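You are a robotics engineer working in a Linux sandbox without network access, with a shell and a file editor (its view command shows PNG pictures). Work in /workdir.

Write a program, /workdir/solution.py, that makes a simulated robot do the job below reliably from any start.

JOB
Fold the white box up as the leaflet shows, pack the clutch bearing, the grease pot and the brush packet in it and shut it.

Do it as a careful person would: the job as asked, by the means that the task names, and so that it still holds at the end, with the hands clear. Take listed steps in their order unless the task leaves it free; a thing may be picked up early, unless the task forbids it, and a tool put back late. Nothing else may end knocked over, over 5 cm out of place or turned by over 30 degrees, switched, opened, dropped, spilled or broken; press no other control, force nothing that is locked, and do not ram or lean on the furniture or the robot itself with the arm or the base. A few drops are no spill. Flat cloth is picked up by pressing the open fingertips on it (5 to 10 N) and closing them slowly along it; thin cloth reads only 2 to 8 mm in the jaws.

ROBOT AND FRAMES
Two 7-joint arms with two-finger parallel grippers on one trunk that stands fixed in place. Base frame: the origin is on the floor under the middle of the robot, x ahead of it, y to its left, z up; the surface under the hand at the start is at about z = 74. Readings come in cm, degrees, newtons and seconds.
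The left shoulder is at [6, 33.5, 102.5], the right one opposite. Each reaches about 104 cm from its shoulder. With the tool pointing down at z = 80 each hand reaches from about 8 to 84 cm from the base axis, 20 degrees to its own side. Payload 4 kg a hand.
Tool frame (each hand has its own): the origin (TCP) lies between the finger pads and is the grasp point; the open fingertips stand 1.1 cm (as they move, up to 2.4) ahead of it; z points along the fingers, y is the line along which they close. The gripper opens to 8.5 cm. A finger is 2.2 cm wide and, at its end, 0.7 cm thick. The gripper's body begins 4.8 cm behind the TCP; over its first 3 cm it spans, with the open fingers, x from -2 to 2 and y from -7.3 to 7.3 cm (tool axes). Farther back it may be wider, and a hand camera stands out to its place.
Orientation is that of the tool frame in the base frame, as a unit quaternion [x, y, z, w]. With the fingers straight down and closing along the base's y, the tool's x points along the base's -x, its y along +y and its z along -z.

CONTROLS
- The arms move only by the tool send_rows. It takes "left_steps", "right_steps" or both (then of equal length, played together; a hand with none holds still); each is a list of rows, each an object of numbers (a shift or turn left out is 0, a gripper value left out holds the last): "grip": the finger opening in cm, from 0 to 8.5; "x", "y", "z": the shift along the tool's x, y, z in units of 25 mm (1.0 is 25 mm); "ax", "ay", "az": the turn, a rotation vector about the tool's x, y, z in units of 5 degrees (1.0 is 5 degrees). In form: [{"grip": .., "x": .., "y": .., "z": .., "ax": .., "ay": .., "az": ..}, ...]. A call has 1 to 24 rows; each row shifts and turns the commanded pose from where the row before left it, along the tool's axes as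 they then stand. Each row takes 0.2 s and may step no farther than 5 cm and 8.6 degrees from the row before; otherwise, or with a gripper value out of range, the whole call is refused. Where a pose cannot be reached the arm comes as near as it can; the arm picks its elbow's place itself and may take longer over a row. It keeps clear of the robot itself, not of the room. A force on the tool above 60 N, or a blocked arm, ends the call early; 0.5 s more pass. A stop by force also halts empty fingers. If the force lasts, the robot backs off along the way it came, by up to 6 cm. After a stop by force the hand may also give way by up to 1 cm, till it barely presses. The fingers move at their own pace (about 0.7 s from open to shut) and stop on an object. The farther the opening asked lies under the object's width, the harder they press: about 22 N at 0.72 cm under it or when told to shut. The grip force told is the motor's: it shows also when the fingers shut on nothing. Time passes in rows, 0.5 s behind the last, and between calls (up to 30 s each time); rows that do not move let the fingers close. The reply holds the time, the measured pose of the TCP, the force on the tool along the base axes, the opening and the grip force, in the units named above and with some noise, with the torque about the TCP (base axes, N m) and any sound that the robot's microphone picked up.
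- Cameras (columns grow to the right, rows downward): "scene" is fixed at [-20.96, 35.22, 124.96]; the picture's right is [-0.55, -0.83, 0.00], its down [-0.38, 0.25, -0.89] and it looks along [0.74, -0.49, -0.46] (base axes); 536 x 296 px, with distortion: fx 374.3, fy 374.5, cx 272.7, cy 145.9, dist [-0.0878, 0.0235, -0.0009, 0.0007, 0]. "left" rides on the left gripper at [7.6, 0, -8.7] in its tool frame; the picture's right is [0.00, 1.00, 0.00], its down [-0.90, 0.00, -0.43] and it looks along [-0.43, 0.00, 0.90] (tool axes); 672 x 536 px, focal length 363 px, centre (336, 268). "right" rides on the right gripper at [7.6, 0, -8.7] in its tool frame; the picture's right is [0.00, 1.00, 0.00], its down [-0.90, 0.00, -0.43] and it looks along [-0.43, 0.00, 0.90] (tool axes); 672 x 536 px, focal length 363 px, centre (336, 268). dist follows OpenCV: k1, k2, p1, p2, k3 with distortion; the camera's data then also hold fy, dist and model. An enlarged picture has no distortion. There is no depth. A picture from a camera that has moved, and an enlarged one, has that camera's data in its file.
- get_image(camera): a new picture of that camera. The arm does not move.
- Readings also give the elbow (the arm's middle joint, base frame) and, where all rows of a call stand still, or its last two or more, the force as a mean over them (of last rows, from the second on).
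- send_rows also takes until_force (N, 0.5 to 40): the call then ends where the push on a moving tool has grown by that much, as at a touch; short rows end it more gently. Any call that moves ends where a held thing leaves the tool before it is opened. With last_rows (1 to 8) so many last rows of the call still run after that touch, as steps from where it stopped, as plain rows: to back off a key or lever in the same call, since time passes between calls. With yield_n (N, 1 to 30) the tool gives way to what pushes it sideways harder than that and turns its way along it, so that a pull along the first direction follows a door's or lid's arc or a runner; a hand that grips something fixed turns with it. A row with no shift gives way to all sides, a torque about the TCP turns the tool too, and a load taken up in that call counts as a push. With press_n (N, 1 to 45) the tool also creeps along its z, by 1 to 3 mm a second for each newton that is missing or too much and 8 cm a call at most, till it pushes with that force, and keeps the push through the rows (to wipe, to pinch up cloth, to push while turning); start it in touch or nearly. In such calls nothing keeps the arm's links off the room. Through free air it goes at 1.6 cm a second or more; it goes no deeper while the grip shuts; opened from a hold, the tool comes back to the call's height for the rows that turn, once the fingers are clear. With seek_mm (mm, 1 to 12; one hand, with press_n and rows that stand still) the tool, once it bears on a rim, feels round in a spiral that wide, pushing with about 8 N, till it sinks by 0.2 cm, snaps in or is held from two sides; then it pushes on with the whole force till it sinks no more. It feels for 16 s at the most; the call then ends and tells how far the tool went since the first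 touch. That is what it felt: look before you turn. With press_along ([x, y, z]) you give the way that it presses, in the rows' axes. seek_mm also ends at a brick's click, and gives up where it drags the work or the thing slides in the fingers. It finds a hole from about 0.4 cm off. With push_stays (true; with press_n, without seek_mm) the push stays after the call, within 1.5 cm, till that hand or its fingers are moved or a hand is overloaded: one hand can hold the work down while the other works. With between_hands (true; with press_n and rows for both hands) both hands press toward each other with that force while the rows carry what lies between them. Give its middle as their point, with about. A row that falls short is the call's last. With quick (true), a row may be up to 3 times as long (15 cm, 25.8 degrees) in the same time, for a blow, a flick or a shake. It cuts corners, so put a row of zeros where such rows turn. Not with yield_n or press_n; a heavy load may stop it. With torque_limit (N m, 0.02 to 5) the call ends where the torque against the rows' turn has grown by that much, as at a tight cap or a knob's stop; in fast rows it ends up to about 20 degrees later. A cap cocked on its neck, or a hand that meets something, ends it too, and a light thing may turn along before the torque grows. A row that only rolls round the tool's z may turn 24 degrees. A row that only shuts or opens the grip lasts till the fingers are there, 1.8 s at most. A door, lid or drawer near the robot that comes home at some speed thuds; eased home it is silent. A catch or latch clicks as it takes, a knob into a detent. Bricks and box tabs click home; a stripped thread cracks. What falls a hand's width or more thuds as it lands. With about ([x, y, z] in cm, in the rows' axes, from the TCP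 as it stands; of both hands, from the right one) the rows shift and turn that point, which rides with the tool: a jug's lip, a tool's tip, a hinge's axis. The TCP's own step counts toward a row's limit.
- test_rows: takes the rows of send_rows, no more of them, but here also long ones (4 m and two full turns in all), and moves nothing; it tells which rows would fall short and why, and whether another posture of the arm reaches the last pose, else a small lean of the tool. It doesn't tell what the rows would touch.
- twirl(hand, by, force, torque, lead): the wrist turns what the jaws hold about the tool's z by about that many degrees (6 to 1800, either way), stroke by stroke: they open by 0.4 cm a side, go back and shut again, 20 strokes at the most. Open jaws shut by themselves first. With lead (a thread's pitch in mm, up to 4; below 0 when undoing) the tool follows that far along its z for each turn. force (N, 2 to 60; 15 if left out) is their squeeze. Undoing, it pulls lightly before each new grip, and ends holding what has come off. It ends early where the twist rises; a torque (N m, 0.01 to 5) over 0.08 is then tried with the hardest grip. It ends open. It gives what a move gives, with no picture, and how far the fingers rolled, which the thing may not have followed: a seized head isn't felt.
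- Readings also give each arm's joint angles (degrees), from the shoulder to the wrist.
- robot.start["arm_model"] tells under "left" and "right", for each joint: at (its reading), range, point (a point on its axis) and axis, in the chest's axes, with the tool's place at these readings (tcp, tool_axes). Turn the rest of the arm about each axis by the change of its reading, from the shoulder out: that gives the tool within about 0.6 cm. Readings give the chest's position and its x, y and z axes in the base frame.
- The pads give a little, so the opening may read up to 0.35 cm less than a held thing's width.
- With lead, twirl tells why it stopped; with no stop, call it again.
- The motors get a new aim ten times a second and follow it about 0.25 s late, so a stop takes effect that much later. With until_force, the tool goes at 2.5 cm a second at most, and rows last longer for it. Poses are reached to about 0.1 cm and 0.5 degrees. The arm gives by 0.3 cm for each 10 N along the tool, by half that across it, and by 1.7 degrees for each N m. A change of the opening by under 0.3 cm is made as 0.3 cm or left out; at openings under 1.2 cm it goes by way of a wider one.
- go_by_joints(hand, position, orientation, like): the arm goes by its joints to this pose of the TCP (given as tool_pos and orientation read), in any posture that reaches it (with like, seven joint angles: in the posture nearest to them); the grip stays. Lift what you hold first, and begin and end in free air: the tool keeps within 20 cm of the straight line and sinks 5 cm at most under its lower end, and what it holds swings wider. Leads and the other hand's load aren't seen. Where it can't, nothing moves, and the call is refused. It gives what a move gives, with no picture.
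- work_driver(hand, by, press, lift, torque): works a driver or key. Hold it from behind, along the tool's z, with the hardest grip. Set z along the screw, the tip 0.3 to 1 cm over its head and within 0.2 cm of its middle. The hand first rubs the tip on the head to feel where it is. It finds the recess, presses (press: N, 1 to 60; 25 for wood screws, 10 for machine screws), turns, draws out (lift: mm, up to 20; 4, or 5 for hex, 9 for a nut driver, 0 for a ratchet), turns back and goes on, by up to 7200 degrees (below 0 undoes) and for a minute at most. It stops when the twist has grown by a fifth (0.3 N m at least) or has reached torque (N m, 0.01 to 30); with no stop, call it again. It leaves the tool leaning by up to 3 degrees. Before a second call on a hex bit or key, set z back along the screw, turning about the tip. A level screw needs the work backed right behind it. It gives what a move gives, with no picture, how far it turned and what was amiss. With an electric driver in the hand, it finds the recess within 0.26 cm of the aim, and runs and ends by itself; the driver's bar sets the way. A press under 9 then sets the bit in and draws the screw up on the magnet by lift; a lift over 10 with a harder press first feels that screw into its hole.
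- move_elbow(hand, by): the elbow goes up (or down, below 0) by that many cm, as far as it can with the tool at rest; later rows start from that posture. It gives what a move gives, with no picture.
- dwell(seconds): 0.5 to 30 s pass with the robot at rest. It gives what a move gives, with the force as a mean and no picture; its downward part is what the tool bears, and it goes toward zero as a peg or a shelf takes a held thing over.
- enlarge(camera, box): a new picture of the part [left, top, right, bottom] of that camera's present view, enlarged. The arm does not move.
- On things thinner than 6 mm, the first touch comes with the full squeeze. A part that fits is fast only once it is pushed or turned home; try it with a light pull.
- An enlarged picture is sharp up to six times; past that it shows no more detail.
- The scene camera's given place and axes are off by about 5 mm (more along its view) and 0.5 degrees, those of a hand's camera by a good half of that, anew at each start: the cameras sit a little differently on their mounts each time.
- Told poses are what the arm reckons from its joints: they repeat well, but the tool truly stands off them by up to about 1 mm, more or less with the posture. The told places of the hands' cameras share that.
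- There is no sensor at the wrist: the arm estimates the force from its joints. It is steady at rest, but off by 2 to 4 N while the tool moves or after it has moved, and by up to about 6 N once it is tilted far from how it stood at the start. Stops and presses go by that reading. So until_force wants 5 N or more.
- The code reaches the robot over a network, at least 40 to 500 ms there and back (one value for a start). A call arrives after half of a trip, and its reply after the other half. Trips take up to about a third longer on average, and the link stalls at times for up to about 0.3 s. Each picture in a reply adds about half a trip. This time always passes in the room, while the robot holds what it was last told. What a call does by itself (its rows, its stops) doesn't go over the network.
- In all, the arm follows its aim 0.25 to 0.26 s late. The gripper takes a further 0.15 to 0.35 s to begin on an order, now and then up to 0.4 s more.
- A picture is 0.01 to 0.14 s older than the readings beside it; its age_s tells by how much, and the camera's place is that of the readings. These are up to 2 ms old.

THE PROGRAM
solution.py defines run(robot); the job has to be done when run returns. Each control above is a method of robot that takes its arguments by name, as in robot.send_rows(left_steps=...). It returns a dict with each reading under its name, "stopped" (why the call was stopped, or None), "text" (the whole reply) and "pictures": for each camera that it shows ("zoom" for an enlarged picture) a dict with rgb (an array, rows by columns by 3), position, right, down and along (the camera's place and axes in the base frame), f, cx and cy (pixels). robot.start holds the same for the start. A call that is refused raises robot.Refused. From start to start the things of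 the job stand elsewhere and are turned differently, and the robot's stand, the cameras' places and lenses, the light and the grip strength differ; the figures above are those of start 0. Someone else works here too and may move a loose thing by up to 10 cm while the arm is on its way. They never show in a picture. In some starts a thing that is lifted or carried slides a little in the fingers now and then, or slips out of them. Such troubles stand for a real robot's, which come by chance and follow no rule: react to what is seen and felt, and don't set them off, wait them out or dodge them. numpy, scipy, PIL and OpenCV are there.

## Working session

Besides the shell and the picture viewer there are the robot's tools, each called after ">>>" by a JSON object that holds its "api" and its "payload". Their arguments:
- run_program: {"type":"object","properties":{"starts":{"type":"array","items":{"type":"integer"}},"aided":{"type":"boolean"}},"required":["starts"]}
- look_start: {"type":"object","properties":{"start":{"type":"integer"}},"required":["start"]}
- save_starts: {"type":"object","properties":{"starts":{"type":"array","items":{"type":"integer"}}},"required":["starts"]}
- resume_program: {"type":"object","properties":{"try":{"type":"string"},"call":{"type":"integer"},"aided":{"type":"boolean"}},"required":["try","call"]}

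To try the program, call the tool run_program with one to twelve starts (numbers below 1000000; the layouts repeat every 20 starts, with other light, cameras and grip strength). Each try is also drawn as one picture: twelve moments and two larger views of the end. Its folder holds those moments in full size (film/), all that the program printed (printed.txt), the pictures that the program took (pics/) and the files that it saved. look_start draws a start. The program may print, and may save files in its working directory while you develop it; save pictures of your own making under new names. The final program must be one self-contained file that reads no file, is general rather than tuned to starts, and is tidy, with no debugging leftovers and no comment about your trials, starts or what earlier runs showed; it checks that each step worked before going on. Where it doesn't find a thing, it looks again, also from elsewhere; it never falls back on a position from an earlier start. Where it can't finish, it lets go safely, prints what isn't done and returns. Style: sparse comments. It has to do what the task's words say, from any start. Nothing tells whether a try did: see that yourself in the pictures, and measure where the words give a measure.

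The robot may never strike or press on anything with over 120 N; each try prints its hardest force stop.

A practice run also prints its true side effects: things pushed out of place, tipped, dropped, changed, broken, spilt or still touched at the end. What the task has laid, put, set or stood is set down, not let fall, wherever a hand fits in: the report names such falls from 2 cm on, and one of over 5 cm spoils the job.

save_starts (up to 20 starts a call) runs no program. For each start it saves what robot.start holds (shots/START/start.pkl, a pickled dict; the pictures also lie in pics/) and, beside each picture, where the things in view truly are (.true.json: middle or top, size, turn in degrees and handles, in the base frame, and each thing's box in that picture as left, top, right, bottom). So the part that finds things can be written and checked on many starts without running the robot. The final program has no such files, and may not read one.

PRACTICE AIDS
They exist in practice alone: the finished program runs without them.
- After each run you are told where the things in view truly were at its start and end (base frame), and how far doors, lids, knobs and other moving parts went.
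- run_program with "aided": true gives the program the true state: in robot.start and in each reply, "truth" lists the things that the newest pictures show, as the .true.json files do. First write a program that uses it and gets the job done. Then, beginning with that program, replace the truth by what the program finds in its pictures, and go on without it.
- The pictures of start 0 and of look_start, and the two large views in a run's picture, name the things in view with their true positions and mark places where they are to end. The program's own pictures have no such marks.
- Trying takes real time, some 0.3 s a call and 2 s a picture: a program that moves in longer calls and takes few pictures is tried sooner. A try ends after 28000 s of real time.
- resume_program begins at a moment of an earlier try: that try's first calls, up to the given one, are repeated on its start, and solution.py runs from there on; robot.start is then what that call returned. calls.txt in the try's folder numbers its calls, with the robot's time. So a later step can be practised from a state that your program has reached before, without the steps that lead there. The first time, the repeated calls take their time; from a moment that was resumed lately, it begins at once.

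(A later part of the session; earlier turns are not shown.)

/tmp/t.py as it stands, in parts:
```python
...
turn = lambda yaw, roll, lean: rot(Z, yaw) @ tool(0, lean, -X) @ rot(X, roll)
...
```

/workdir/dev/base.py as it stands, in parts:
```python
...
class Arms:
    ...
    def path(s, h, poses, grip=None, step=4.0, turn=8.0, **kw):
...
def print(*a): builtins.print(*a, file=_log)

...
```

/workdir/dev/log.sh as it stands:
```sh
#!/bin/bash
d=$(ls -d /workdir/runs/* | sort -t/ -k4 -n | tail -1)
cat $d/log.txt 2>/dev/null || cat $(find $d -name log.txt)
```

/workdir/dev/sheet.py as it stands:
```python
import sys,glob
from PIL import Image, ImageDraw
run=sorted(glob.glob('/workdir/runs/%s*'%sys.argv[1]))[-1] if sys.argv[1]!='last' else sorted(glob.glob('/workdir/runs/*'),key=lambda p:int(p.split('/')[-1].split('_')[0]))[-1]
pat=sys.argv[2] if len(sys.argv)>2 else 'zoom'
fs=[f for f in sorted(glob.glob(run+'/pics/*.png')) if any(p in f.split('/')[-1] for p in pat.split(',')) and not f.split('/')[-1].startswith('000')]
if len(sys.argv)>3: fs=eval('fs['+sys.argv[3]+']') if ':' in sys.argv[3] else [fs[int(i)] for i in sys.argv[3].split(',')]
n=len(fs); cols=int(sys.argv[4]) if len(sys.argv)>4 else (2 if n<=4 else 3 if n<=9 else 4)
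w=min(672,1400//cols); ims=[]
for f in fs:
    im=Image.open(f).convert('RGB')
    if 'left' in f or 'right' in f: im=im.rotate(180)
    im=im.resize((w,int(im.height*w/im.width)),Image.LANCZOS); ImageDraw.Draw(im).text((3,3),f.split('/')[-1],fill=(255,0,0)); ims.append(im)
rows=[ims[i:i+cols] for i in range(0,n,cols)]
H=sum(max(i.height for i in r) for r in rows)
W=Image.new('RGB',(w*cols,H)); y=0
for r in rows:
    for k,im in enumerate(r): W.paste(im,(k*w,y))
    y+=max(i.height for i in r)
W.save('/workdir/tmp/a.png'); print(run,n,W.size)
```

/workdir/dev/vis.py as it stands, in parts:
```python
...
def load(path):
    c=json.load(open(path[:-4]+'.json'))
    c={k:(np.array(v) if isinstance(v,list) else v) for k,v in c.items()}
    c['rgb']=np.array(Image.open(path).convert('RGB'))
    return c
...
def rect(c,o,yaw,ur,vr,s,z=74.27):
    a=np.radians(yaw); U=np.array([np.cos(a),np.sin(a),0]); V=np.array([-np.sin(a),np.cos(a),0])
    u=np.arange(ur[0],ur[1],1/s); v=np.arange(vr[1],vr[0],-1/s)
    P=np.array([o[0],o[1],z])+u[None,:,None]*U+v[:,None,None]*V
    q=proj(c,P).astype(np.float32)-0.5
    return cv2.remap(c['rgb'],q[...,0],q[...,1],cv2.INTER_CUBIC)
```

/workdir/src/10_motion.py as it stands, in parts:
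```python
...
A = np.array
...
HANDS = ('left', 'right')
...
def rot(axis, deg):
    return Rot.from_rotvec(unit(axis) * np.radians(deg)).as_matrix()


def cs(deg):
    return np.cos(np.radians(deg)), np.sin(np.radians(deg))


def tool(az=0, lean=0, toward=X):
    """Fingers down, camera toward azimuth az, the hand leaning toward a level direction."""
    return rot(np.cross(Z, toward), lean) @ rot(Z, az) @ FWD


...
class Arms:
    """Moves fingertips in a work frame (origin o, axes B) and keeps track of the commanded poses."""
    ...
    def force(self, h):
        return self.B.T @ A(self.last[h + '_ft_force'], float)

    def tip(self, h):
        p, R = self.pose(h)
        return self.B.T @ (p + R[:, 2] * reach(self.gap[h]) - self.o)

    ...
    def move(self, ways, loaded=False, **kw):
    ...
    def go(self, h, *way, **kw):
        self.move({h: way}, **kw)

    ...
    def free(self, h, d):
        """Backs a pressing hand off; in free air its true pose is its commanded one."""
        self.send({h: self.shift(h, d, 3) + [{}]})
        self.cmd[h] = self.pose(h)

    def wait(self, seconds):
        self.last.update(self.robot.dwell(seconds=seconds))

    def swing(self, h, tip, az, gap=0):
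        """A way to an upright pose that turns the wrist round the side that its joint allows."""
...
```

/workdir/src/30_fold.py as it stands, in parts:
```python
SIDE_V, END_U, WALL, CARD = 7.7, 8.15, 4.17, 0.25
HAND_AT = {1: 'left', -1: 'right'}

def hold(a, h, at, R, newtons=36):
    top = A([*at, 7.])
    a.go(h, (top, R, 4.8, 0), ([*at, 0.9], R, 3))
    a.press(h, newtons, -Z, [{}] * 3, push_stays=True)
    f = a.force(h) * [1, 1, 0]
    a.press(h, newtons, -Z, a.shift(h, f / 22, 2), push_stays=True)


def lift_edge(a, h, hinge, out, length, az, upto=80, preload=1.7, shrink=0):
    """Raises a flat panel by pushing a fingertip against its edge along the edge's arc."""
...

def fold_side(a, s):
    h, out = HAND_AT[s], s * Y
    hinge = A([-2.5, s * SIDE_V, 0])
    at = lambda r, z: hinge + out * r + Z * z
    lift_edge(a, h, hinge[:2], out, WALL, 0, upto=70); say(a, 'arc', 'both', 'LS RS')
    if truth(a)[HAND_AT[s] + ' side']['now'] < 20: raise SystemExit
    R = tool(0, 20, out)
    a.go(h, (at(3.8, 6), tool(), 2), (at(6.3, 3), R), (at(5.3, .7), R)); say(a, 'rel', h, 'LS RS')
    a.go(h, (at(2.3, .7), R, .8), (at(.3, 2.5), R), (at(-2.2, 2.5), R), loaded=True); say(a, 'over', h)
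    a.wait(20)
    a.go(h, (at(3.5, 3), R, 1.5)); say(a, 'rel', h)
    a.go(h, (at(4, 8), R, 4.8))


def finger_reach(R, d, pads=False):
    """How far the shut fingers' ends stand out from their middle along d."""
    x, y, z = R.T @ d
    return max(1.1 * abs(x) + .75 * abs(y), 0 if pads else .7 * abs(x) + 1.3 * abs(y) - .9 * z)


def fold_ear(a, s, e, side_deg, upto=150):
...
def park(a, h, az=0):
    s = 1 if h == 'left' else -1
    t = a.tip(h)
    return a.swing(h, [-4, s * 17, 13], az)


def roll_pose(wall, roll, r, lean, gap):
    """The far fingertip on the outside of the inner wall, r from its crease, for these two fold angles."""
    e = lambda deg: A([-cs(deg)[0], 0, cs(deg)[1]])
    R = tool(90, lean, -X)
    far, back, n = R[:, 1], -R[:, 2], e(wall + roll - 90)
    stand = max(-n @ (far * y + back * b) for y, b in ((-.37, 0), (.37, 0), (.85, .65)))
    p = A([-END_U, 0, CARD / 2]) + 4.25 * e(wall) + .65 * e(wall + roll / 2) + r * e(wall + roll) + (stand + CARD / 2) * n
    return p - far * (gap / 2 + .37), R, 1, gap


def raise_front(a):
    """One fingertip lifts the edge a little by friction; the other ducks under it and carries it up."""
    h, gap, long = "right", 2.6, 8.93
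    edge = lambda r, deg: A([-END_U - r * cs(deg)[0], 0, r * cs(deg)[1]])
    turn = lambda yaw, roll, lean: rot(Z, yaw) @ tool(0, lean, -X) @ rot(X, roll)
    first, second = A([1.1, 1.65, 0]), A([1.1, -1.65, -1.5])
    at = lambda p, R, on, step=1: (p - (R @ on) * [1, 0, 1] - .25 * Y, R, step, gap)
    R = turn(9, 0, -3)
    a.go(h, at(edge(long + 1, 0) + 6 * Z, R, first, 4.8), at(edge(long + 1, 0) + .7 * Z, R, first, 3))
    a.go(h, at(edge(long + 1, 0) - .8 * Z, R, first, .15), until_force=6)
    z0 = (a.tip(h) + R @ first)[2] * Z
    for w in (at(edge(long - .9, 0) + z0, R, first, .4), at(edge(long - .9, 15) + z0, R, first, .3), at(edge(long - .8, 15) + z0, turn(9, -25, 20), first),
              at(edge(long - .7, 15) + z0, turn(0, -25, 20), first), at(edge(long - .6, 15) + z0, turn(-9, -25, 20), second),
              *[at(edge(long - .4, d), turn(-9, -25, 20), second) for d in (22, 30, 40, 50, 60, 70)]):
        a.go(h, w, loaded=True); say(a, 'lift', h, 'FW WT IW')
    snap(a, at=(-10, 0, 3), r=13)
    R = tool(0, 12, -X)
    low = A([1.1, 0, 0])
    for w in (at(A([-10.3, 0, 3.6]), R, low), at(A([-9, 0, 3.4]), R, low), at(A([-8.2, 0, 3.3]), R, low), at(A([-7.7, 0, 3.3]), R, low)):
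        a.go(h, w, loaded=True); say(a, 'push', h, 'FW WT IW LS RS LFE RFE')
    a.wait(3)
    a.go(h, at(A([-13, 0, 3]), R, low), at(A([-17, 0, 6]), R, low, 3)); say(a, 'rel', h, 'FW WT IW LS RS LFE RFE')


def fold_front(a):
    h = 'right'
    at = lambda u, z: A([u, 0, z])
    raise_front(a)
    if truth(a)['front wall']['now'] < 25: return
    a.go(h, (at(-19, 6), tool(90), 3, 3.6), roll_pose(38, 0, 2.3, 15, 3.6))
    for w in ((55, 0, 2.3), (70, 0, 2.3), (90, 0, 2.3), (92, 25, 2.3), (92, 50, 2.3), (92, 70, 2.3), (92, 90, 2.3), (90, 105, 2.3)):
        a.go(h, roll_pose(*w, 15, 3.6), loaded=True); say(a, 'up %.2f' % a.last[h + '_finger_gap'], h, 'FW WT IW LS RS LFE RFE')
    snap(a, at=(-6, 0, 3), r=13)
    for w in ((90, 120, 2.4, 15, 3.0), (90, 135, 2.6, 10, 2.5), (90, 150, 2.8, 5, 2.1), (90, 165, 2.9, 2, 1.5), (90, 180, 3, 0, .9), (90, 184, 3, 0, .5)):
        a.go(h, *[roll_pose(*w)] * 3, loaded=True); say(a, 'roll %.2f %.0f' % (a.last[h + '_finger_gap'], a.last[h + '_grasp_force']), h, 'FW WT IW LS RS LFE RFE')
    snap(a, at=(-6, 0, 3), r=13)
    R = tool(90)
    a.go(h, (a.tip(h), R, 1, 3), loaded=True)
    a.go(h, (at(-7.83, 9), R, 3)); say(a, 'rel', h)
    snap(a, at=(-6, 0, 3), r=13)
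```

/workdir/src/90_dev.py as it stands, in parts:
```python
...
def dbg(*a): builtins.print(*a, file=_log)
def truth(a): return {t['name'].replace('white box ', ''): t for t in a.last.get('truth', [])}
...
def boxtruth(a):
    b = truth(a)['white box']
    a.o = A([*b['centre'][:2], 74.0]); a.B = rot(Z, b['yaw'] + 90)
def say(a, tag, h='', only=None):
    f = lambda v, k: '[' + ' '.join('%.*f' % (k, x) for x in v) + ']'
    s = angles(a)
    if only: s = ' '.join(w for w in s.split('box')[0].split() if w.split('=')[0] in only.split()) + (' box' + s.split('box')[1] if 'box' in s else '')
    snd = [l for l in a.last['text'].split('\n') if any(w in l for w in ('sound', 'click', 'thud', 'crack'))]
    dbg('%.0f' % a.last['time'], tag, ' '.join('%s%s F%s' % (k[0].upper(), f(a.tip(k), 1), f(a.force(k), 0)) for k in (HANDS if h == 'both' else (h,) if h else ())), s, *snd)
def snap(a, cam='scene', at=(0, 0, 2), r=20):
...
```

```bash
cd /workdir && python - <<'E'
s=open('/workdir/src/30_fold.py').read()
i=s.index('def fold_side'); j=s.index('def finger_reach')
s=s[:i]+'''def behind(hinge, out, r, deg, R, step=1.):
    """The shut fingertip against the outer face of a panel that stands at this angle, r from its crease."""
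    c, s = cs(deg)
    n = out * s - Z * c
    return A([*hinge, CARD / 2]) + r * (out * c + Z * s) + n * (CARD / 2 + finger_reach(R, -n)), R, step


def fold_side(a, s, upto=152):
    h, out, hinge = HAND_AT[s], s * Y, (0, s * SIDE_V)
    at = lambda r, z: A([*hinge, z]) + out * r
    lift_edge(a, h, hinge, out, WALL, 0, upto=70, preload=1.45); say(a, 'arc', 'both', 'LS RS')
    if truth(a)[HAND_AT[s] + ' side']['now'] < 20: raise SystemExit
    R = tool(0, 20, out)
    a.go(h, (at(3.8, 6), tool(), 2), (at(6.3, 3), R), (at(5.3, .6), R)); say(a, 'rel', h, 'LS RS')
    way = [behind(hinge, out, 3.1, d, R) for d in np.linspace(80, upto, 8)]
    a.go(h, (at(2.6, .8), R, .8), *way, loaded=True); say(a, 'over', h)
    a.wait(20); say(a, 'over', h)
    a.go(h, *way[-2::-2], (at(3, 3.5), R, 1.5), (at(4, 8), R, 4.8)); say(a, 'rel', h)


'''+s[j:]
s=s.replace("newtons=36","newtons=42")
i=s.index("    snap(a, at=(-10, 0, 3), r=13)"); j=s.index('def fold_front')
s=s[:i]+'''    a.go(h, at(A([-15, 0, 7.5]), turn(0, 0, 10), second, 2), at(A([-18.5, 0, 6]), tool(), first * X, 3)); say(a, 'rel', h, 'FW WT IW LS RS LFE RFE')


'''+s[j:]
s=s.replace("roll_pose(38, 0, 2.3, 15, 3.6))\n    for w in ((55, 0, 2.3)","(at(-20.6, 2.2), tool(90, 15, -X), 3))\n    for w in ((40, 0, 2.3), (55, 0, 2.3)")
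s=s.replace("for d in (22, 30, 40, 50, 60, 70)]","for d in (22, 30, 45, 60, 75, 90)]")
open('/workdir/src/30_fold.py','w').write(s)
E
cat > dev/e1.py <<'E'
def run(robot):
    a = Arms(robot); boxtruth(a)
    a.move({h: park(a, h) for h in HANDS})
    hold(a, 'left', (0, 3), tool(0, 15, Y)); say(a, 'hold', 'left')
    fold_side(a, -1)
    a.free('left', 3 * Z)
    a.go('left', ([0, 4, 9], tool(0, 15, Y)), *a.swing('left', [0, 16, 9], 0)[-1:])
    hold(a, 'right', (0, -2.5), tool(0, 12, -Y)); say(a, 'hold', 'right')
    boxtruth(a)
    fold_side(a, 1)
    boxtruth(a)
    fold_ear(a, 1, -1, 86); fold_ear(a, 1, 1, 86)
    a.go('left', *park(a, 'left'))
    a.free('right', 3 * Z)
    a.go('right', ([0, -3, 9], tool(0, 12, -Y)), ([-6, -14, 9], tool()))
    hold(a, 'left', (0, 2.5), tool(0, 12, Y)); say(a, 'hold', 'left')
    boxtruth(a)
    fold_ear(a, -1, 1, 86); fold_ear(a, -1, -1, 86)
    a.free('left', 3 * Z)
    a.move({'left': [([3, 1, 9], tool(0, 12, Y)), ([4, 0, 9], tool(45, 30, X + Y))], 'right': a.swing('right', [-17, -2, 9], 0)})
    hold(a, 'left', (3.5, 0), tool(45, 30, X + Y)); say(a, 'hold', 'left')
    boxtruth(a)
    fold_front(a)
E
cat src/10_motion.py src/30_fold.py src/90_dev.py dev/e1.py > solution.py
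```

```text
(no output)
```

>>> {"api": "run_program", "payload": {"starts": [14], "aided": true}}

```text
start 14: the program ran to its end; ended at 193 s after 83 calls; force stops 0; side effects: spares box is still touched; picture: runs/022_start14/film.png
truly, at the start (base frame, cm): white box middle [46.1, 0.1, 74.1], turned -92.0 degrees; clutch bearing middle [38.1, 23.7, 74.9], turned -54.0 degrees; white box inside top [46.3, 0.1, 74.3], turned -92.0 degrees; grease pot middle [46.5, 22.3, 74.9], turned 89.0 degrees; brush packet middle [57.1, 21.8, 74.9], turned 11.0 degrees; white box right side middle [45.8, -9.7, 74.1], turned to 0.0 degrees (shut 90.0, open 0.0); white box right front ear middle [35.4, -9.4, 74.1], turned to -0.0 degrees (shut 90.0, open 0.0); red t-shirt middle [64.1, 52.9, 79.3], its own corners (two of the hem, then the upper outer ends) [[73.6, 50.2, 74.2], [68.7, 52.0, 74.1], [73.9, 61.1, 75.3], [71.9, 57.7, 74.4]], the middle of its top edge [61.6, 52.7, 83.3], 11% lying open; white box right back ear middle [56.0, -10.0, 74.1], turned to 0.0 degrees (shut 90.0, open 0.0); white box left side middle [46.4, 9.8, 74.1], turned to 0.0 degrees (shut 90.0, open 0.0); white box left back ear middle [56.6, 9.5, 74.1], turned to 0.0 degrees (shut 90.0, open 0.0); white box front wall middle [35.8, 0.4, 74.1], turned to -0.0 degrees (shut 90.0, open 0.0); white box wall top middle [33.4, 0.4, 74.1], turned to 0.0 degrees (shut 90.0, open 0.0); white box back wall middle [56.4, -0.2, 74.1], turned to -0.0 degrees (shut 90.0, open 0.0); white box left front ear middle [35.9, 10.1, 74.1], turned to -0.0 degrees (shut 90.0, open 0.0); white box inner wall middle [31.0, 0.5, 74.1], turned to 0.0 degrees (shut 90.0, open 0.0)
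truly, at the end (base frame, cm): white box middle [46.3, 0.1, 74.1], turned -92.0 degrees; clutch bearing middle [38.1, 23.7, 74.9], turned -54.0 degrees; white box inside top [46.5, 0.1, 74.3], turned -92.0 degrees; grease pot middle [46.5, 22.3, 74.9], turned 89.0 degrees; brush packet middle [57.1, 21.8, 74.9], turned 11.0 degrees; white box inner wall middle [36.4, 0.3, 80.1], turned to 11.1 degrees (shut 90.0, open 0.0); white box left back ear middle [54.7, 5.3, 76.4], turned to 80.1 degrees (shut 90.0, open 0.0); white box back wall middle [56.6, -0.2, 74.1], turned to 0.0 degrees (shut 90.0, open 0.0); white box right back ear middle [54.3, -5.6, 76.4], turned to 81.6 degrees (shut 90.0, open 0.0); white box wall top middle [35.6, 0.4, 77.8], turned to 47.3 degrees (shut 90.0, open 0.0); white box left side middle [46.5, 7.9, 76.3], turned to 85.3 degrees (shut 90.0, open 0.0); white box front wall middle [36.8, 0.3, 75.8], turned to 51.8 degrees (shut 90.0, open 0.0); white box right side middle [46.1, -7.7, 76.3], turned to 85.7 degrees (shut 90.0, open 0.0); white box left front ear middle [38.3, 5.5, 76.5], turned to 83.4 degrees (shut 90.0, open 0.0); white box right front ear middle [38.1, -4.9, 76.4], turned to 83.7 degrees (shut 90.0, open 0.0); white box lid middle [66.3, -0.5, 74.2], turned to -0.0 degrees (shut 90.0, open 0.0)
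truly, parts that move: white box right side turns from 90 (shut) to 0 (open) degrees: 0 at the start, 0 to 143.2 on the way, 85.7 at the end; white box right front ear turns from 90 (shut) to 0 (open) degrees: -0 at the start, -20.6 to 145.9 on the way, 83.7 at the end; white box right back ear turns from 90 (shut) to 0 (open) degrees: 0 at the start, -20.6 to 144.5 on the way, 81.6 at the end; white box left side turns from 90 (shut) to 0 (open) degrees: 0 at the start, 0 to 142.5 on the way, 85.3 at the end; white box left back ear turns from 90 (shut) to 0 (open) degrees: 0 at the start, -18.6 to 144.3 on the way, 80.1 at the end; white box front wall turns from 90 (shut) to 0 (open) degrees: -0 at the start, -0 to 93.9 on the way, 51.8 at the end; white box wall top turns from 90 (shut) to 0 (open) degrees: 0 at the start, 0 to 85.3 on the way, 47.3 at the end; white box back wall turns from 90 (shut) to 0 (open) degrees: -0 at the start, -0 to -0 on the way, 0 at the end
```

```bash
cd /workdir && sh dev/log.sh; python dev/sheet.py last zoom
```

```text
9 hold L[0.0 3.0 0.2] F[-7 5 40]  box[0. 0.]-92
   z0 0.04 in [ -0.02 -12.32   0.05] [  0.28 -16.6    3.4 ]
20 arc L[0.1 3.0 0.2] F[-6 6 42] R[0.0 -10.2 3.7] F[-1 -8 5] RS=60 box[0.1 0. ]-92
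22 rel R[0.0 -13.0 0.5] F[-0 -2 -1] RS=27 box[ 0.1 -0.1]-92
25 over R[0.0 -5.6 2.2] F[-3 -12 8] RBE=-8 RFE=-8 RS=139 box[0.1 0. ]-92
46 over R[0.1 -5.5 2.0] F[-1 -10 5] RBE=-21 RFE=-21 RS=143 box[0.1 0. ]-92
48 rel R[-0.0 -11.8 8.0] F[1 -1 -2] RBE=-9 RFE=-9 RS=78 box[0.1 0. ]-92
56 hold R[-0.1 -2.5 0.3] F[-6 -5 39] RBE=-9 RFE=-9 RS=78 box[-0.   0.1]-92
   z0 -0.03 in [ 0.02 12.33  0.01] [ 0.67 15.23  2.5 ]
66 arc L[0.0 10.1 3.7] F[1 9 5] R[-0.0 -2.6 0.3] F[-6 -6 41] LS=61 RS=78 box[0. 0.]-92
68 rel L[-0.0 13.1 0.6] F[2 1 -1] LS=27 RS=78 box[0. 0.]-92
71 over L[0.0 5.5 2.2] F[-0 8 7] LBE=-7 LFE=-7 LS=139 RBE=-9 RFE=-9 RS=78 box[0. 0.]-92
92 over L[0.1 5.4 2.1] F[0 6 4] LBE=-19 LFE=-19 LS=142 RBE=-9 RFE=-9 RS=78 box[0.1 0. ]-92
95 rel L[0.1 11.7 8.0] F[0 1 -2] LBE=-8 LFE=-8 LS=75 RBE=-9 RFE=-9 RS=78 box[0.1 0. ]-92
99 ear L[-5.8 4.7 2.2] F[0 1 0] LBE=-8 LFE=147 LS=80 RBE=-9 RFE=-9 RS=78 box[0. 0.]-92
103 rel L[-9.1 4.9 7.2] F[-0 0 -1] LBE=-8 LFE=82 LS=78 RBE=-9 RFE=-9 RS=78 box[0. 0.]-92
108 ear L[5.8 4.7 2.2] F[2 -1 -1] LBE=144 LFE=82 LS=81 RBE=-9 RFE=-9 RS=78 box[0. 0.]-92
112 rel L[9.1 4.9 7.2] F[-0 0 -1] LBE=80 LFE=82 LS=78 RBE=-9 RFE=-9 RS=78 box[0. 0.]-91
122 hold L[0.1 2.5 0.2] F[-6 5 40] LBE=80 LFE=82 LS=78 RBE=-9 RFE=-9 RS=78 box[-0.2 -0.1]-91
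127 ear R[5.9 -4.7 2.2] F[-0 0 0] LBE=80 LFE=82 LS=78 RBE=144 RFE=-9 RS=78 box[0.1 0. ]-91
132 rel R[9.1 -4.9 7.2] F[-0 -0 0] LBE=80 LFE=82 LS=78 RBE=82 RFE=-9 RS=78 box[0.1 0. ]-91
137 ear R[-5.8 -4.7 2.1] F[-1 -1 1] LBE=80 LFE=82 LS=78 RBE=82 RFE=146 RS=81 box[0.1 0. ]-91
141 rel R[-9.0 -4.8 7.2] F[-1 -2 -1] LBE=80 LFE=82 LS=78 RBE=82 RFE=81 RS=79 box[0.1 0. ]-92
149 hold L[3.4 0.0 0.7] F[-5 5 38] LBE=80 LFE=82 LS=78 RBE=82 RFE=81 RS=79 box[-0.   0.1]-92
154 lift R[-18.3 -0.3 0.2] F[-13 0 4]  box[0. 0.]-92
156 lift R[-17.9 -0.4 2.2] F[-10 -1 1] FW=5 IW=8 WT=8 box[ 0.1 -0.1]-91
158 lift R[-17.5 -0.3 1.2] F[-10 -0 3] FW=3 IW=10 WT=10 box[ 0.2 -0.1]-91
159 lift R[-17.4 -0.2 1.2] F[-11 1 3] FW=4 IW=9 WT=10 box[ 0.2 -0.1]-91
160 lift R[-17.7 -0.1 1.3] F[-8 4 2] FW=5 IW=9 WT=9 box[ 0.2 -0.1]-91
161 lift R[-17.5 -0.1 2.1] F[-7 4 2] FW=11 IW=9 WT=9 box[ 0.2 -0.1]-91
162 lift R[-16.9 -0.1 3.2] F[-8 3 2] FW=16 IW=11 WT=12 box[ 0.2 -0.1]-91
163 lift R[-15.4 -0.2 5.0] F[-5 2 2] FW=32 IW=11 WT=12 box[ 0.3 -0.1]-91
164 lift R[-13.6 -0.3 6.3] F[-4 1 1] FW=50 IW=9 WT=10 box[ 0.3 -0.1]-91
165 lift R[-11.4 -0.3 7.2] F[-3 3 1] FW=70 IW=6 WT=7 box[ 0.3 -0.1]-91
167 lift R[-9.2 -0.3 7.5] F[-3 1 2] FW=89 IW=5 WT=6 box[ 0.3 -0.1]-91
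168 rel R[-19.5 -0.3 5.9] F[-0 -1 0] FW=42 LFE=82 LS=78 RFE=81 RS=79 box[ 0.3 -0.1]-91
174 up 3.60 R[-16.5 -0.1 3.3] F[-3 -0 1] FW=46 LFE=82 LS=78 RFE=81 RS=79 box[ 0.3 -0.1]-91
175 up 3.60 R[-15.2 -0.1 4.7] F[-1 -0 1] FW=56 LFE=82 LS=78 RFE=81 RS=79 box[ 0.3 -0.1]-91
176 up 3.60 R[-13.6 -0.1 5.9] F[-1 1 0] FW=68 IW=2 LFE=84 LS=78 RFE=84 RS=79 WT=3 box[ 0.3 -0.1]-91
178 up 3.55 R[-10.9 -0.1 6.7] F[-2 -0 1] FW=86 IW=3 LFE=89 LS=78 RFE=89 RS=79 WT=4 box[ 0.3 -0.1]-91
179 up 3.60 R[-9.2 -0.1 6.6] F[-2 0 1] FW=92 IW=8 LFE=102 LS=78 RFE=102 RS=79 WT=10 box[ 0.3 -0.1]-91
180 up 3.65 R[-8.0 -0.1 6.2] F[-3 -1 5] FW=94 IW=12 LFE=109 LS=78 RFE=111 RS=79 WT=22 box[ 0.3 -0.1]-91
181 up 3.67 R[-7.3 -0.0 5.5] F[-1 1 6] FW=94 IW=12 LFE=109 LS=78 RFE=111 RS=79 WT=41 box[ 0.3 -0.1]-91
181 up 3.67 R[-6.9 -0.0 4.8] F[-1 -2 9] FW=94 IW=12 LFE=111 LS=79 RFE=111 RS=79 WT=57 box[ 0.3 -0.1]-91
182 up 3.73 R[-6.9 -0.0 4.6] F[-1 -2 13] FW=93 IW=13 LFE=112 LS=81 RFE=112 RS=81 WT=62 box[ 0.3 -0.1]-91
184 roll 3.15 3 R[-6.6 -0.0 4.0] F[1 -3 14] FW=92 IW=12 LFE=111 LS=89 RFE=111 RS=89 WT=82 box[ 0.3 -0.1]-91
185 roll 2.33 8 R[-6.8 -0.0 4.1] F[-7 -5 26] FW=92 IW=14 LFE=111 LS=91 RFE=111 RS=91 WT=84 box[ 0.3 -0.1]-91
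186 roll 2.25 10 R[-6.8 -0.0 4.1] F[-9 -8 38] FW=92 IW=16 LFE=111 LS=92 RFE=111 RS=92 WT=85 box[ 0.3 -0.1]-91
188 roll 2.08 38 R[-6.8 -0.0 4.1] F[-8 -10 45] FW=92 IW=18 LFE=110 LS=92 RFE=110 RS=92 WT=84 box[ 0.3 -0.1]-91
189 roll 2.08 38 R[-6.8 0.0 4.0] F[-2 -12 49] FW=91 IW=23 LFE=109 LS=92 RFE=109 RS=92 WT=83 box[ 0.3 -0.1]-92
190 roll 2.08 37 R[-6.8 0.0 4.0] F[-2 -12 51] FW=91 IW=27 LFE=108 LS=92 RFE=108 RS=92 WT=81 box[ 0.3 -0.1]-92
192 rel R[-7.7 -0.2 9.0] F[1 -1 -0] FW=52 IW=11 LBE=80 LFE=83 LS=85 RBE=82 RFE=84 RS=86 WT=47 box[ 0.3 -0.1]-92
/workdir/runs/022_start14 3 (1344, 736)
```

```bash
cd /workdir && tail -3 runs/022_start14/calls.txt; python - <<'E'
s=open('/workdir/src/30_fold.py').read()
i=s.index('def roll_pose'); j=s.index('def raise_front')
s=s[:i]+'''def roll_pose(wall, roll, r, lean, gap=None):
    """The far fingertip on the inner wall, r from its crease; with no gap given, the near one behind the front wall."""
    e = lambda deg: A([-cs(deg)[0], 0, cs(deg)[1]])
    R = tool(90, lean, -X)
    far, back, n = R[:, 1], -R[:, 2], e(wall + roll - 90)
    stand = max(-n @ (far * y + back * b) for y, b in ((0, 0), (.75, 0), (1.2, .65)))
    foot = A([-END_U, 0, CARD / 2])
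    p = foot + 4.25 * e(wall) + .65 * e(wall + min(90, roll * .85)) + r * e(wall + roll) + (stand + CARD / 2) * n
    if gap is None:
        gap = (CARD / 2 - (p - foot) @ e(wall - 90)) / -(far @ e(wall - 90))
    return p - far * gap / 2, R, 1, gap


'''+s[j:]
i=s.index('def fold_front')
s=s[:i]+'''def fold_front(a):
    h = 'right'
    at = lambda u, z: A([u, 0, z])
    raise_front(a)
    if truth(a)['front wall']['now'] < 25: return
    a.go(h, (at(-19, 6), tool(90), 3, 3.6), (at(-20.6, 2.2), tool(90, 15, -X), 3))
    for w in ((40, 0, 2.3), (55, 0, 2.3), (70, 0, 2.3), (90, 0, 2.3), (92, 25, 2.3), (92, 50, 2.3), (92, 70, 2.3), (92, 90, 2.3), (90, 105, 2.3)):
        a.go(h, roll_pose(*w, 15, 3.6), loaded=True); say(a, 'up %.2f' % a.last[h + '_finger_gap'], h, 'FW WT IW LS RS LFE RFE')
    roll_front(a)


def roll_front(a):
    h = 'right'
    at = lambda u, z: A([u, 0, z])
    a.go(h, (at(-9, 11), tool(90), 3, 4.4), (at(-15, 10), tool(90, 15, -X)), roll_pose(45, 45, 2.5, 15, 4.4))
    for w in ((55, 52, 2.5, 15, 4.4), (66, 60, 2.5, 15, 4.4), (76, 70, 2.5, 15, 4.4), (80, 82, 2.5, 15, 4.4), (82, 95, 2.5, 15, 4.4), (83, 110, 2.5, 15, 4.4),
              (84, 122, 2.6, 15), (85, 135, 2.7, 10), (86, 150, 2.8, 5), (88, 165, 2.9, 2), (90, 180, 3, 0), (90, 184, 3, 0, .5)):
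        a.go(h, *[roll_pose(*w)] * 3, loaded=True); say(a, 'roll %.2f %.2f %.0f' % (a.gap[h], a.last[h + '_finger_gap'], a.last[h + '_grasp_force']), h, 'FW WT IW LS RS LFE RFE')
        if abs(a.force(h)[2]) > 30: break
    snap(a, at=(-6, 0, 3), r=13)
    R = tool(90)
    a.go(h, (a.tip(h), R, 1, 3), loaded=True)
    a.go(h, (at(-7.83, 9), R, 3)); say(a, 'rel', h)
    snap(a, at=(-6, 0, 3), r=13)
'''
open('/workdir/src/30_fold.py','w').write(s)
E
cat > dev/e2.py <<'E'
def run(robot):
    a = Arms(robot); a.o = A([46.3, .1, 74]); a.B = rot(Z, -1.6); a.gap = dict(left=0, right=3)
    a.sc = __import__('pickle').load(open('/workdir/shots/14/start.pkl', 'rb'))['pictures']['scene']
    roll_front(a)
E
cat src/10_motion.py src/30_fold.py src/90_dev.py dev/e2.py > solution.py
```

```text
81 191.3 s send_rows
82 192.3 s send_rows
83 192.4 s enlarge
```

>>> {"api": "resume_program", "payload": {"try": "022_start14", "call": 82, "aided": true}}

```text
start 14: the program ran to its end; ended at 214 s after 17 calls; force stops 0; side effects: spares box is still touched; picture: runs/023_start14/film.png
truly, at the start (base frame, cm): white box middle [46.1, 0.1, 74.1], turned -92.0 degrees; clutch bearing middle [38.1, 23.7, 74.9], turned -54.0 degrees; white box inside top [46.3, 0.1, 74.3], turned -92.0 degrees; grease pot middle [46.5, 22.3, 74.9], turned 89.0 degrees; brush packet middle [57.1, 21.8, 74.9], turned 11.0 degrees; white box right side middle [45.8, -9.7, 74.1], turned to 0.0 degrees (shut 90.0, open 0.0); white box right front ear middle [35.4, -9.4, 74.1], turned to -0.0 degrees (shut 90.0, open 0.0); red t-shirt middle [64.1, 52.9, 79.3], its own corners (two of the hem, then the upper outer ends) [[73.6, 50.2, 74.2], [68.7, 52.0, 74.1], [73.9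, 61.1, 75.3], [71.9, 57.7, 74.4]], the middle of its top edge [61.6, 52.7, 83.3], 11% lying open; white box right back ear middle [56.0, -10.0, 74.1], turned to 0.0 degrees (shut 90.0, open 0.0); white box left side middle [46.4, 9.8, 74.1], turned to 0.0 degrees (shut 90.0, open 0.0); white box left back ear middle [56.6, 9.5, 74.1], turned to 0.0 degrees (shut 90.0, open 0.0); white box front wall middle [35.8, 0.4, 74.1], turned to -0.0 degrees (shut 90.0, open 0.0); white box wall top middle [33.4, 0.4, 74.1], turned to 0.0 degrees (shut 90.0, open 0.0); white box back wall middle [56.4, -0.2, 74.1], turned to -0.0 degrees (shut 90.0, open 0.0); white box left front ear middle [35.9, 10.1, 74.1], turned to -0.0 degrees (shut 90.0, open 0.0); white box inner wall middle [31.0, 0.5, 74.1], turned to 0.0 degrees (shut 90.0, open 0.0)
truly, at the end (base frame, cm): white box middle [46.3, 0.0, 74.1], turned -92.0 degrees; clutch bearing middle [38.1, 23.7, 74.9], turned -54.0 degrees; white box inside top [46.5, 0.0, 74.3], turned -92.0 degrees; grease pot middle [46.5, 22.3, 74.9], turned 89.0 degrees; brush packet middle [57.1, 21.8, 74.9], turned 11.0 degrees; white box inner wall middle [37.4, 0.3, 79.4], turned to 35.2 degrees (shut 90.0, open 0.0); white box left back ear middle [54.7, 5.3, 76.4], turned to 80.1 degrees (shut 90.0, open 0.0); white box back wall middle [56.6, -0.2, 74.1], turned to 0.0 degrees (shut 90.0, open 0.0); white box right back ear middle [54.3, -5.6, 76.4], turned to 81.6 degrees (shut 90.0, open 0.0); white box wall top middle [35.7, 0.4, 77.8], turned to 55.7 degrees (shut 90.0, open 0.0); white box left side middle [46.5, 7.9, 76.3], turned to 85.3 degrees (shut 90.0, open 0.0); white box front wall middle [36.9, 0.3, 75.8], turned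 to 52.0 degrees (shut 90.0, open 0.0); white box right side middle [46.1, -7.8, 76.3], turned to 85.7 degrees (shut 90.0, open 0.0); white box left front ear middle [38.3, 5.5, 76.5], turned to 83.4 degrees (shut 90.0, open 0.0); white box lid middle [66.3, -0.5, 74.2], turned to -0.0 degrees (shut 90.0, open 0.0); white box left lid wing middle [66.9, 8.3, 74.2], turned to 0.0 degrees (shut 90.0, open 0.0)
truly, parts that move: white box right side turns from 90 (shut) to 0 (open) degrees: 0 at the start, 0 to 143.2 on the way, 85.7 at the end; white box right front ear turns from 90 (shut) to 0 (open) degrees: -0 at the start, -20.6 to 145.9 on the way, 83.8 at the end; white box right back ear turns from 90 (shut) to 0 (open) degrees: 0 at the start, -20.6 to 144.5 on the way, 81.6 at the end; white box left side turns from 90 (shut) to 0 (open) degrees: 0 at the start, 0 to 142.5 on the way, 85.3 at the end; white box left back ear turns from 90 (shut) to 0 (open) degrees: 0 at the start, -18.6 to 144.3 on the way, 80.1 at the end; white box front wall turns from 90 (shut) to 0 (open) degrees: -0 at the start, -0 to 93.9 on the way, 52 at the end; white box wall top turns from 90 (shut) to 0 (open) degrees: 0 at the start, 0 to 97.5 on the way, 55.7 at the end; white box back wall turns from 90 (shut) to 0 (open) degrees: -0 at the start, -0 to -0 on the way, 0 at the end
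```

```bash
cd /workdir && sh dev/log.sh; python dev/sheet.py last zoom
```

```text
196 roll 4.40 4.47 0 R[-12.6 0.0 6.3] F[-2 1 0] FW=52 IW=11 LFE=83 LS=85 RFE=84 RS=86 WT=47 box[0. 0.]-92
198 roll 4.40 4.47 0 R[-10.8 -0.1 6.4] F[-1 0 0] FW=64 IW=11 LFE=85 LS=84 RFE=85 RS=85 WT=51 box[0. 0.]-92
199 roll 4.40 4.47 0 R[-9.0 0.0 5.8] F[-1 -1 2] FW=75 IW=13 LFE=87 LS=84 RFE=87 RS=84 WT=60 box[0. 0.]-92
200 roll 4.40 4.47 0 R[-8.2 0.0 5.0] F[-1 -1 2] FW=80 IW=15 LFE=88 LS=84 RFE=88 RS=84 WT=69 box[0. 0.]-92
202 roll 4.40 4.47 1 R[-7.8 0.0 4.2] F[-0 -1 4] FW=83 IW=22 LFE=91 LS=85 RFE=89 RS=85 WT=74 box[0. 0.]-92
203 roll 4.40 4.53 2 R[-7.6 0.0 3.5] F[0 -2 5] FW=85 IW=24 LFE=90 LS=88 RFE=89 RS=88 WT=84 box[0. 0.]-92
204 roll 3.08 3.15 1 R[-7.0 0.0 3.0] F[-0 -0 3] FW=86 IW=24 LFE=89 LS=89 RFE=89 RS=89 WT=94 box[0. 0.]-92
206 roll 2.78 2.92 5 R[-7.0 0.1 2.7] F[1 -0 4] FW=88 IW=30 LFE=90 LS=90 RFE=90 RS=90 WT=98 box[0. 0.]-92
  ! stopped stopped in row 3 (right hand): the held thing left the tool; the commanded pose is now the measured one
208 roll 2.28 2.40 3 R[-7.2 0.1 2.2] F[0 1 2] FW=88 IW=47 LFE=90 LS=90 RFE=90 RS=90 WT=97 box[0. 0.]-92
209 roll 1.65 1.85 6 R[-7.4 0.1 2.1] F[-0 -0 8] FW=88 IW=61 LFE=90 LS=90 RFE=90 RS=90 WT=96 box[0. 0.]-92
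210 roll 0.90 1.80 39 R[-7.5 0.1 2.1] F[1 -2 12] FW=88 IW=67 LFE=90 LS=90 RFE=90 RS=90 WT=92 box[0. 0.]-92
211 roll 0.50 1.75 39 R[-7.5 0.1 2.1] F[1 -2 12] FW=88 IW=68 LFE=90 LS=90 RFE=90 RS=90 WT=92 box[0. 0.]-92
214 rel R[-7.8 0.0 9.0] F[0 -1 0] FW=52 IW=35 LBE=80 LFE=83 LS=85 RBE=82 RFE=84 RS=86 WT=56 box[ 0.  -0.1]-92
/workdir/runs/023_start14 2 (1344, 368)
```

```bash
cd /workdir && python - <<'E'
s=open('/workdir/src/30_fold.py').read()
i=s.index("              (84, 122, 2.6, 15), (85"); j=s.index("    snap(a, at=(-6, 0, 3), r=13)\n    R = tool(90)\n")
s=s[:i]+'''              (85, 120, 2.8, 15), (88, 125, 3.5, 10), (89, 140, 3.5, 5), (90, 152, 3.4, 0), (90, 165, 3.1, 0), (90, 180, 2.8, 0), (90, 184, 2.8, 0, .5)):
        for _ in range(3):
            a.go(h, *[roll_pose(*w)] * 3, loaded=True)
            if not a.last['stopped']: break
        say(a, 'roll %.2f %.2f %.0f' % (a.gap[h], a.last[h + '_finger_gap'], a.last[h + '_grasp_force']), h, 'FW WT IW LS RS LFE RFE')
        if abs(a.force(h)[2]) > 30: break
    dbg(a.last['text'])
'''+s[j:]
s=s.replace("(76, 70, 2.5, 15, 4.4), (80, 82, 2.5, 15, 4.4), (82, 95, 2.5, 15, 4.4), (83, 110, 2.5, 15, 4.4)","(76, 70, 2.7, 15, 4.4), (80, 82, 2.7, 15, 4.4), (82, 95, 2.7, 15, 4.4), (83, 110, 2.7, 15, 4.4)").replace("(55, 52, 2.5, 15, 4.4), (66, 60, 2.5, 15, 4.4)","(66, 60, 2.7, 15, 4.4)").replace("roll_pose(45, 45, 2.5, 15, 4.4)","roll_pose(45, 45, 2.7, 15, 4.4)")
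open('/workdir/src/30_fold.py','w').write(s)
E
cat src/10_motion.py src/30_fold.py src/90_dev.py dev/e2.py > solution.py
```

```text
(no output)
```

>>> {"api": "resume_program", "payload": {"try": "022_start14", "call": 82, "aided": true}}

```text
start 14: the program ran to its end; ended at 216 s after 18 calls; force stops 0; side effects: spares box is still touched; picture: runs/024_start14/film.png
truly, at the start (base frame, cm): white box middle [46.1, 0.1, 74.1], turned -92.0 degrees; clutch bearing middle [38.1, 23.7, 74.9], turned -54.0 degrees; white box inside top [46.3, 0.1, 74.3], turned -92.0 degrees; grease pot middle [46.5, 22.3, 74.9], turned 89.0 degrees; brush packet middle [57.1, 21.8, 74.9], turned 11.0 degrees; white box right side middle [45.8, -9.7, 74.1], turned to 0.0 degrees (shut 90.0, open 0.0); white box right front ear middle [35.4, -9.4, 74.1], turned to -0.0 degrees (shut 90.0, open 0.0); red t-shirt middle [64.1, 52.9, 79.3], its own corners (two of the hem, then the upper outer ends) [[73.6, 50.2, 74.2], [68.7, 52.0, 74.1], [73.9, 61.1, 75.3], [71.9, 57.7, 74.4]], the middle of its top edge [61.6, 52.7, 83.3], 11% lying open; white box right back ear middle [56.0, -10.0, 74.1], turned to 0.0 degrees (shut 90.0, open 0.0); white box left side middle [46.4, 9.8, 74.1], turned to 0.0 degrees (shut 90.0, open 0.0); white box left back ear middle [56.6, 9.5, 74.1], turned to 0.0 degrees (shut 90.0, open 0.0); white box front wall middle [35.8, 0.4, 74.1], turned to -0.0 degrees (shut 90.0, open 0.0); white box wall top middle [33.4, 0.4, 74.1], turned to 0.0 degrees (shut 90.0, open 0.0); white box back wall middle [56.4, -0.2, 74.1], turned to -0.0 degrees (shut 90.0, open 0.0); white box left front ear middle [35.9, 10.1, 74.1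], turned to -0.0 degrees (shut 90.0, open 0.0); white box inner wall middle [31.0, 0.5, 74.1], turned to 0.0 degrees (shut 90.0, open 0.0)
truly, at the end (base frame, cm): white box middle [46.3, 0.0, 74.1], turned -92.0 degrees; clutch bearing middle [38.1, 23.7, 74.9], turned -54.0 degrees; white box inside top [46.5, 0.0, 74.3], turned -92.0 degrees; grease pot middle [46.5, 22.3, 74.9], turned 89.0 degrees; brush packet middle [57.1, 21.8, 74.9], turned 11.0 degrees; white box left back ear middle [54.7, 5.2, 76.3], turned to 80.1 degrees (shut 90.0, open 0.0); white box back wall middle [56.6, -0.3, 74.1], turned to 0.0 degrees (shut 90.0, open 0.0); white box wall top middle [38.5, 0.3, 78.4], turned to 77.3 degrees (shut 90.0, open 0.0); white box right back ear middle [54.3, -5.5, 76.3], turned to 81.6 degrees (shut 90.0, open 0.0); white box left side middle [46.5, 7.7, 76.3], turned to 88.3 degrees (shut 90.0, open 0.0); white box inner wall middle [38.8, 0.3, 76.4], turned to 101.5 degrees (shut 90.0, open 0.0); white box front wall middle [38.1, 0.3, 76.3], turned to 89.5 degrees (shut 90.0, open 0.0); white box right side middle [46.1, -7.7, 76.3], turned to 88.3 degrees (shut 90.0, open 0.0); white box left front ear middle [38.6, 5.3, 76.3], turned to 89.5 degrees (shut 90.0, open 0.0); white box lid middle [66.3, -0.5, 74.2], turned to -0.0 degrees (shut 90.0, open 0.0); white box left lid wing middle [66.9, 8.2, 74.2], turned to 0.0 degrees (shut 90.0, open 0.0)
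truly, parts that move: white box right side turns from 90 (shut) to 0 (open) degrees: 0 at the start, 0 to 90.3 on the way, 88.3 at the end; white box right front ear turns from 90 (shut) to 0 (open) degrees: -0 at the start, -0 to -0 on the way, -0 at the end; white box right back ear turns from 90 (shut) to 0 (open) degrees: 0 at the start, 0 to 81.6 on the way, 81.6 at the end; white box left side turns from 90 (shut) to 0 (open) degrees: 0 at the start, 0 to 90.3 on the way, 88.3 at the end; white box left back ear turns from 90 (shut) to 0 (open) degrees: 0 at the start, 0 to 80.1 on the way, 80.1 at the end; white box front wall turns from 90 (shut) to 0 (open) degrees: -0 at the start, -0 to 90.1 on the way, 89.5 at the end; white box wall top turns from 90 (shut) to 0 (open) degrees: 0 at the start, 0 to 97.4 on the way, 77.3 at the end; white box back wall turns from 90 (shut) to 0 (open) degrees: -0 at the start, -0 to -0 on the way, 0 at the end
```

```bash
cd /workdir && sh dev/log.sh | grep -v "^left\|^chest\|^right"; python dev/sheet.py last zoom
```

```text
197 roll 4.40 4.45 0 R[-10.6 0.0 6.6] F[-3 -0 0] FW=66 IW=11 LFE=86 LS=84 RS=85 WT=49 box[0. 0.]-92
198 roll 4.40 4.47 0 R[-8.9 0.0 6.0] F[-3 0 0] FW=77 IW=12 LFE=87 LS=84 RS=84 WT=57 box[0. 0.]-92
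199 roll 4.40 4.47 0 R[-8.0 0.0 5.1] F[-2 1 2] FW=82 IW=15 LFE=88 LS=84 RS=84 WT=67 box[0. 0.]-92
201 roll 4.40 4.47 1 R[-7.6 0.1 4.3] F[-2 1 2] FW=85 IW=21 LFE=91 LS=85 RS=85 WT=73 box[0. 0.]-92
202 roll 4.40 4.47 2 R[-7.4 0.1 3.6] F[-1 1 5] FW=87 IW=24 LFE=92 LS=87 RS=87 WT=80 box[0. 0.]-92
203 roll 3.31 3.33 1 R[-6.8 0.1 3.1] F[-1 0 4] FW=87 IW=24 LFE=90 LS=89 RS=89 WT=92 box[0. 0.]-92
205 roll 3.75 3.73 1 R[-6.5 0.1 2.4] F[-1 1 3] FW=90 IW=24 LFE=92 LS=90 RS=90 WT=97 box[0. 0.]-92
  ! stopped stopped in row 3 (right hand): the held thing left the tool; the commanded pose is now the measured one
207 roll 3.13 3.20 1 R[-6.7 0.0 1.8] F[-1 0 3] FW=88 IW=41 LFE=90 LS=90 RS=90 WT=97 box[0. 0.]-92
208 roll 2.48 2.35 4 R[-7.2 0.0 1.6] F[-3 -1 5] FW=89 IW=56 LFE=90 LS=90 RS=90 WT=97 box[0. 0.]-92
210 roll 1.70 2.00 15 R[-7.3 0.0 1.5] F[-1 -0 2] FW=88 IW=68 LFE=90 LS=89 RS=89 WT=92 box[ 0.  -0.1]-92
212 roll 0.90 1.48 21 R[-7.6 0.0 1.6] F[3 1 -1] FW=89 IW=94 LFE=90 LS=88 RS=88 WT=75 box[ 0.  -0.1]-92
213 roll 0.50 0.93 22 R[-7.8 -0.0 1.6] F[-2 0 1] FW=90 IW=107 LFE=90 LS=88 RS=88 WT=73 box[ 0.  -0.1]-92
time: 212.8
216 rel R[-7.9 -0.0 9.0] F[1 -1 -0] FW=90 IW=102 LBE=80 LFE=90 LS=88 RBE=82 RS=88 WT=77 box[ 0.  -0.1]-92
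/workdir/runs/024_start14 2 (1344, 368)
```

```bash
cd /workdir && cat > tmp/lay.py <<'E'
import json,glob,numpy as np,pickle,sys,cv2
sys.path.insert(0,'dev'); from vis import *
tiles=[]
for s in range(20):
    T={}
    for f in glob.glob('shots/%d/pics/*.true.json'%s):
        for t in json.load(open(f))['things']: T[t['name']]=t
    b=T['white box']; o=np.array(b['centre'][:2])
    r='%2d box %5.1f %5.1f az%4.0f'%(s,*o,b['yaw']+90)
    if 'box leaflet' in T:
        l=T['box leaflet']; a=np.radians(l['yaw']); ex=np.array([np.cos(a),np.sin(a)]); ey=np.array([-np.sin(a),np.cos(a)])
        c=np.array(l['centre'][:2])-o-ex*21-ey*9.65
        r+=' leaf corner %5.1f %5.1f yaw %4.0f'%(*c,l['yaw']+90)
    else: r+=' '*33
    for n in ('clutch bearing','grease pot','brush packet','red t-shirt'):
        r+=' |%5.1f %5.1f'%tuple(np.array(T[n]['centre'][:2])-o) if n in T else ' |           '
    print(r)
    if s in (0,2,5,9,11,14,17,19):
        c=load('shots/%d/pics/000_scene.png'%s); im=rect(c,o,90,(-62,62),(-42,34),2.8,74.0)[::-1,::-1][::-1].copy()
        cv2.putText(im,str(s),(3,14),0,.5,(255,255,0)); tiles.append(im)
Image.fromarray(np.vstack([np.hstack(tiles[i:i+4]) for i in (0,4)])).save('tmp/a.png')
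E
python tmp/lay.py
```

```text
 0 box  38.1  -9.7 az  19 leaf corner  10.7 -16.5 yaw    4 | -5.5  17.0 |  0.7  24.0 | 10.1  24.3 | 21.0  52.6
 1 box  43.5 -15.5 az   4 leaf corner  17.2 -14.6 yaw   -1 | -5.9  20.3 |  2.7  23.0 | 12.3  18.7 | 20.6  53.4
 2 box  50.9   1.6 az -13                                  | -8.8  22.1 |  0.2  18.3 | 11.0  17.9 | 18.2  51.3
 3 box  39.9 -20.8 az  12                                  | -7.3  25.3 |  3.5  22.9 | 10.7  22.2 | 19.2  53.7
 4 box  43.9 -13.9 az  -3 leaf corner  12.9 -18.4 yaw    1 | -5.7  21.1 |  1.6  20.5 |  9.6  23.7 | 20.2  51.9
 5 box  50.3  -0.1 az  21                                  | -7.8  24.5 |  1.9  21.7 | 11.8  23.0 |           
 6 box  47.5 -25.3 az   7 leaf corner  10.5 -12.0 yaw    2 | -9.6  24.9 | -0.2  23.2 |  8.6  27.7 |           
 7 box  47.4  -0.3 az  -1                                  | -8.6  20.8 | -1.1  20.0 |  7.4  25.2 |           
 8 box  42.1 -10.0 az  31                                  | -8.8  21.1 | -0.8  24.5 |  6.1  23.5 | 17.0  52.9
 9 box  44.1 -13.1 az -12                                  | -6.5  22.3 |  1.6  15.6 | 10.3  15.6 | 20.0  51.0
10 box  36.8 -16.1 az  25 leaf corner  13.3 -14.2 yaw   -3 | -3.2  24.8 |  3.8  22.1 | 10.5  23.9 | 22.3  54.0
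11 box  41.9 -14.4 az   3 leaf corner   7.9 -13.7 yaw   11 | -9.9  21.5 | -0.9  25.3 |  8.5  22.0 |           
12 box  50.3  -3.6 az -18                                  | -7.4  18.9 |  0.5  19.5 |  7.7  16.3 |           
13 box  37.2 -10.8 az  -5                                  | -3.2  24.0 |  7.2  18.8 | 15.2  25.8 | 21.9  53.7
14 box  46.1   0.1 az  -2                                  | -8.0  23.6 |  0.4  22.2 | 11.0  21.7 | 18.0  52.8
15 box  40.6 -13.5 az  19                                  | -2.5  22.8 |  5.0  19.5 | 12.2  20.9 |           
16 box  37.0 -25.9 az  12 leaf corner  13.7 -11.4 yaw   -1 | -4.2  27.5 |  3.6  28.6 | 12.7  28.3 |           
17 box  41.7  -8.6 az   6                                  |            | -1.0  16.1 |  6.9  19.9 | 17.4  51.5
18 box  40.5  -6.1 az  -9                                  | -6.9  22.3 |  0.3  21.0 |  9.5  22.7 | 18.6  54.0
19 box  46.3 -14.6 az  14                                  | -7.6  21.6 |  0.4  17.2 |  7.4  20.3 | 17.8  52.6
```

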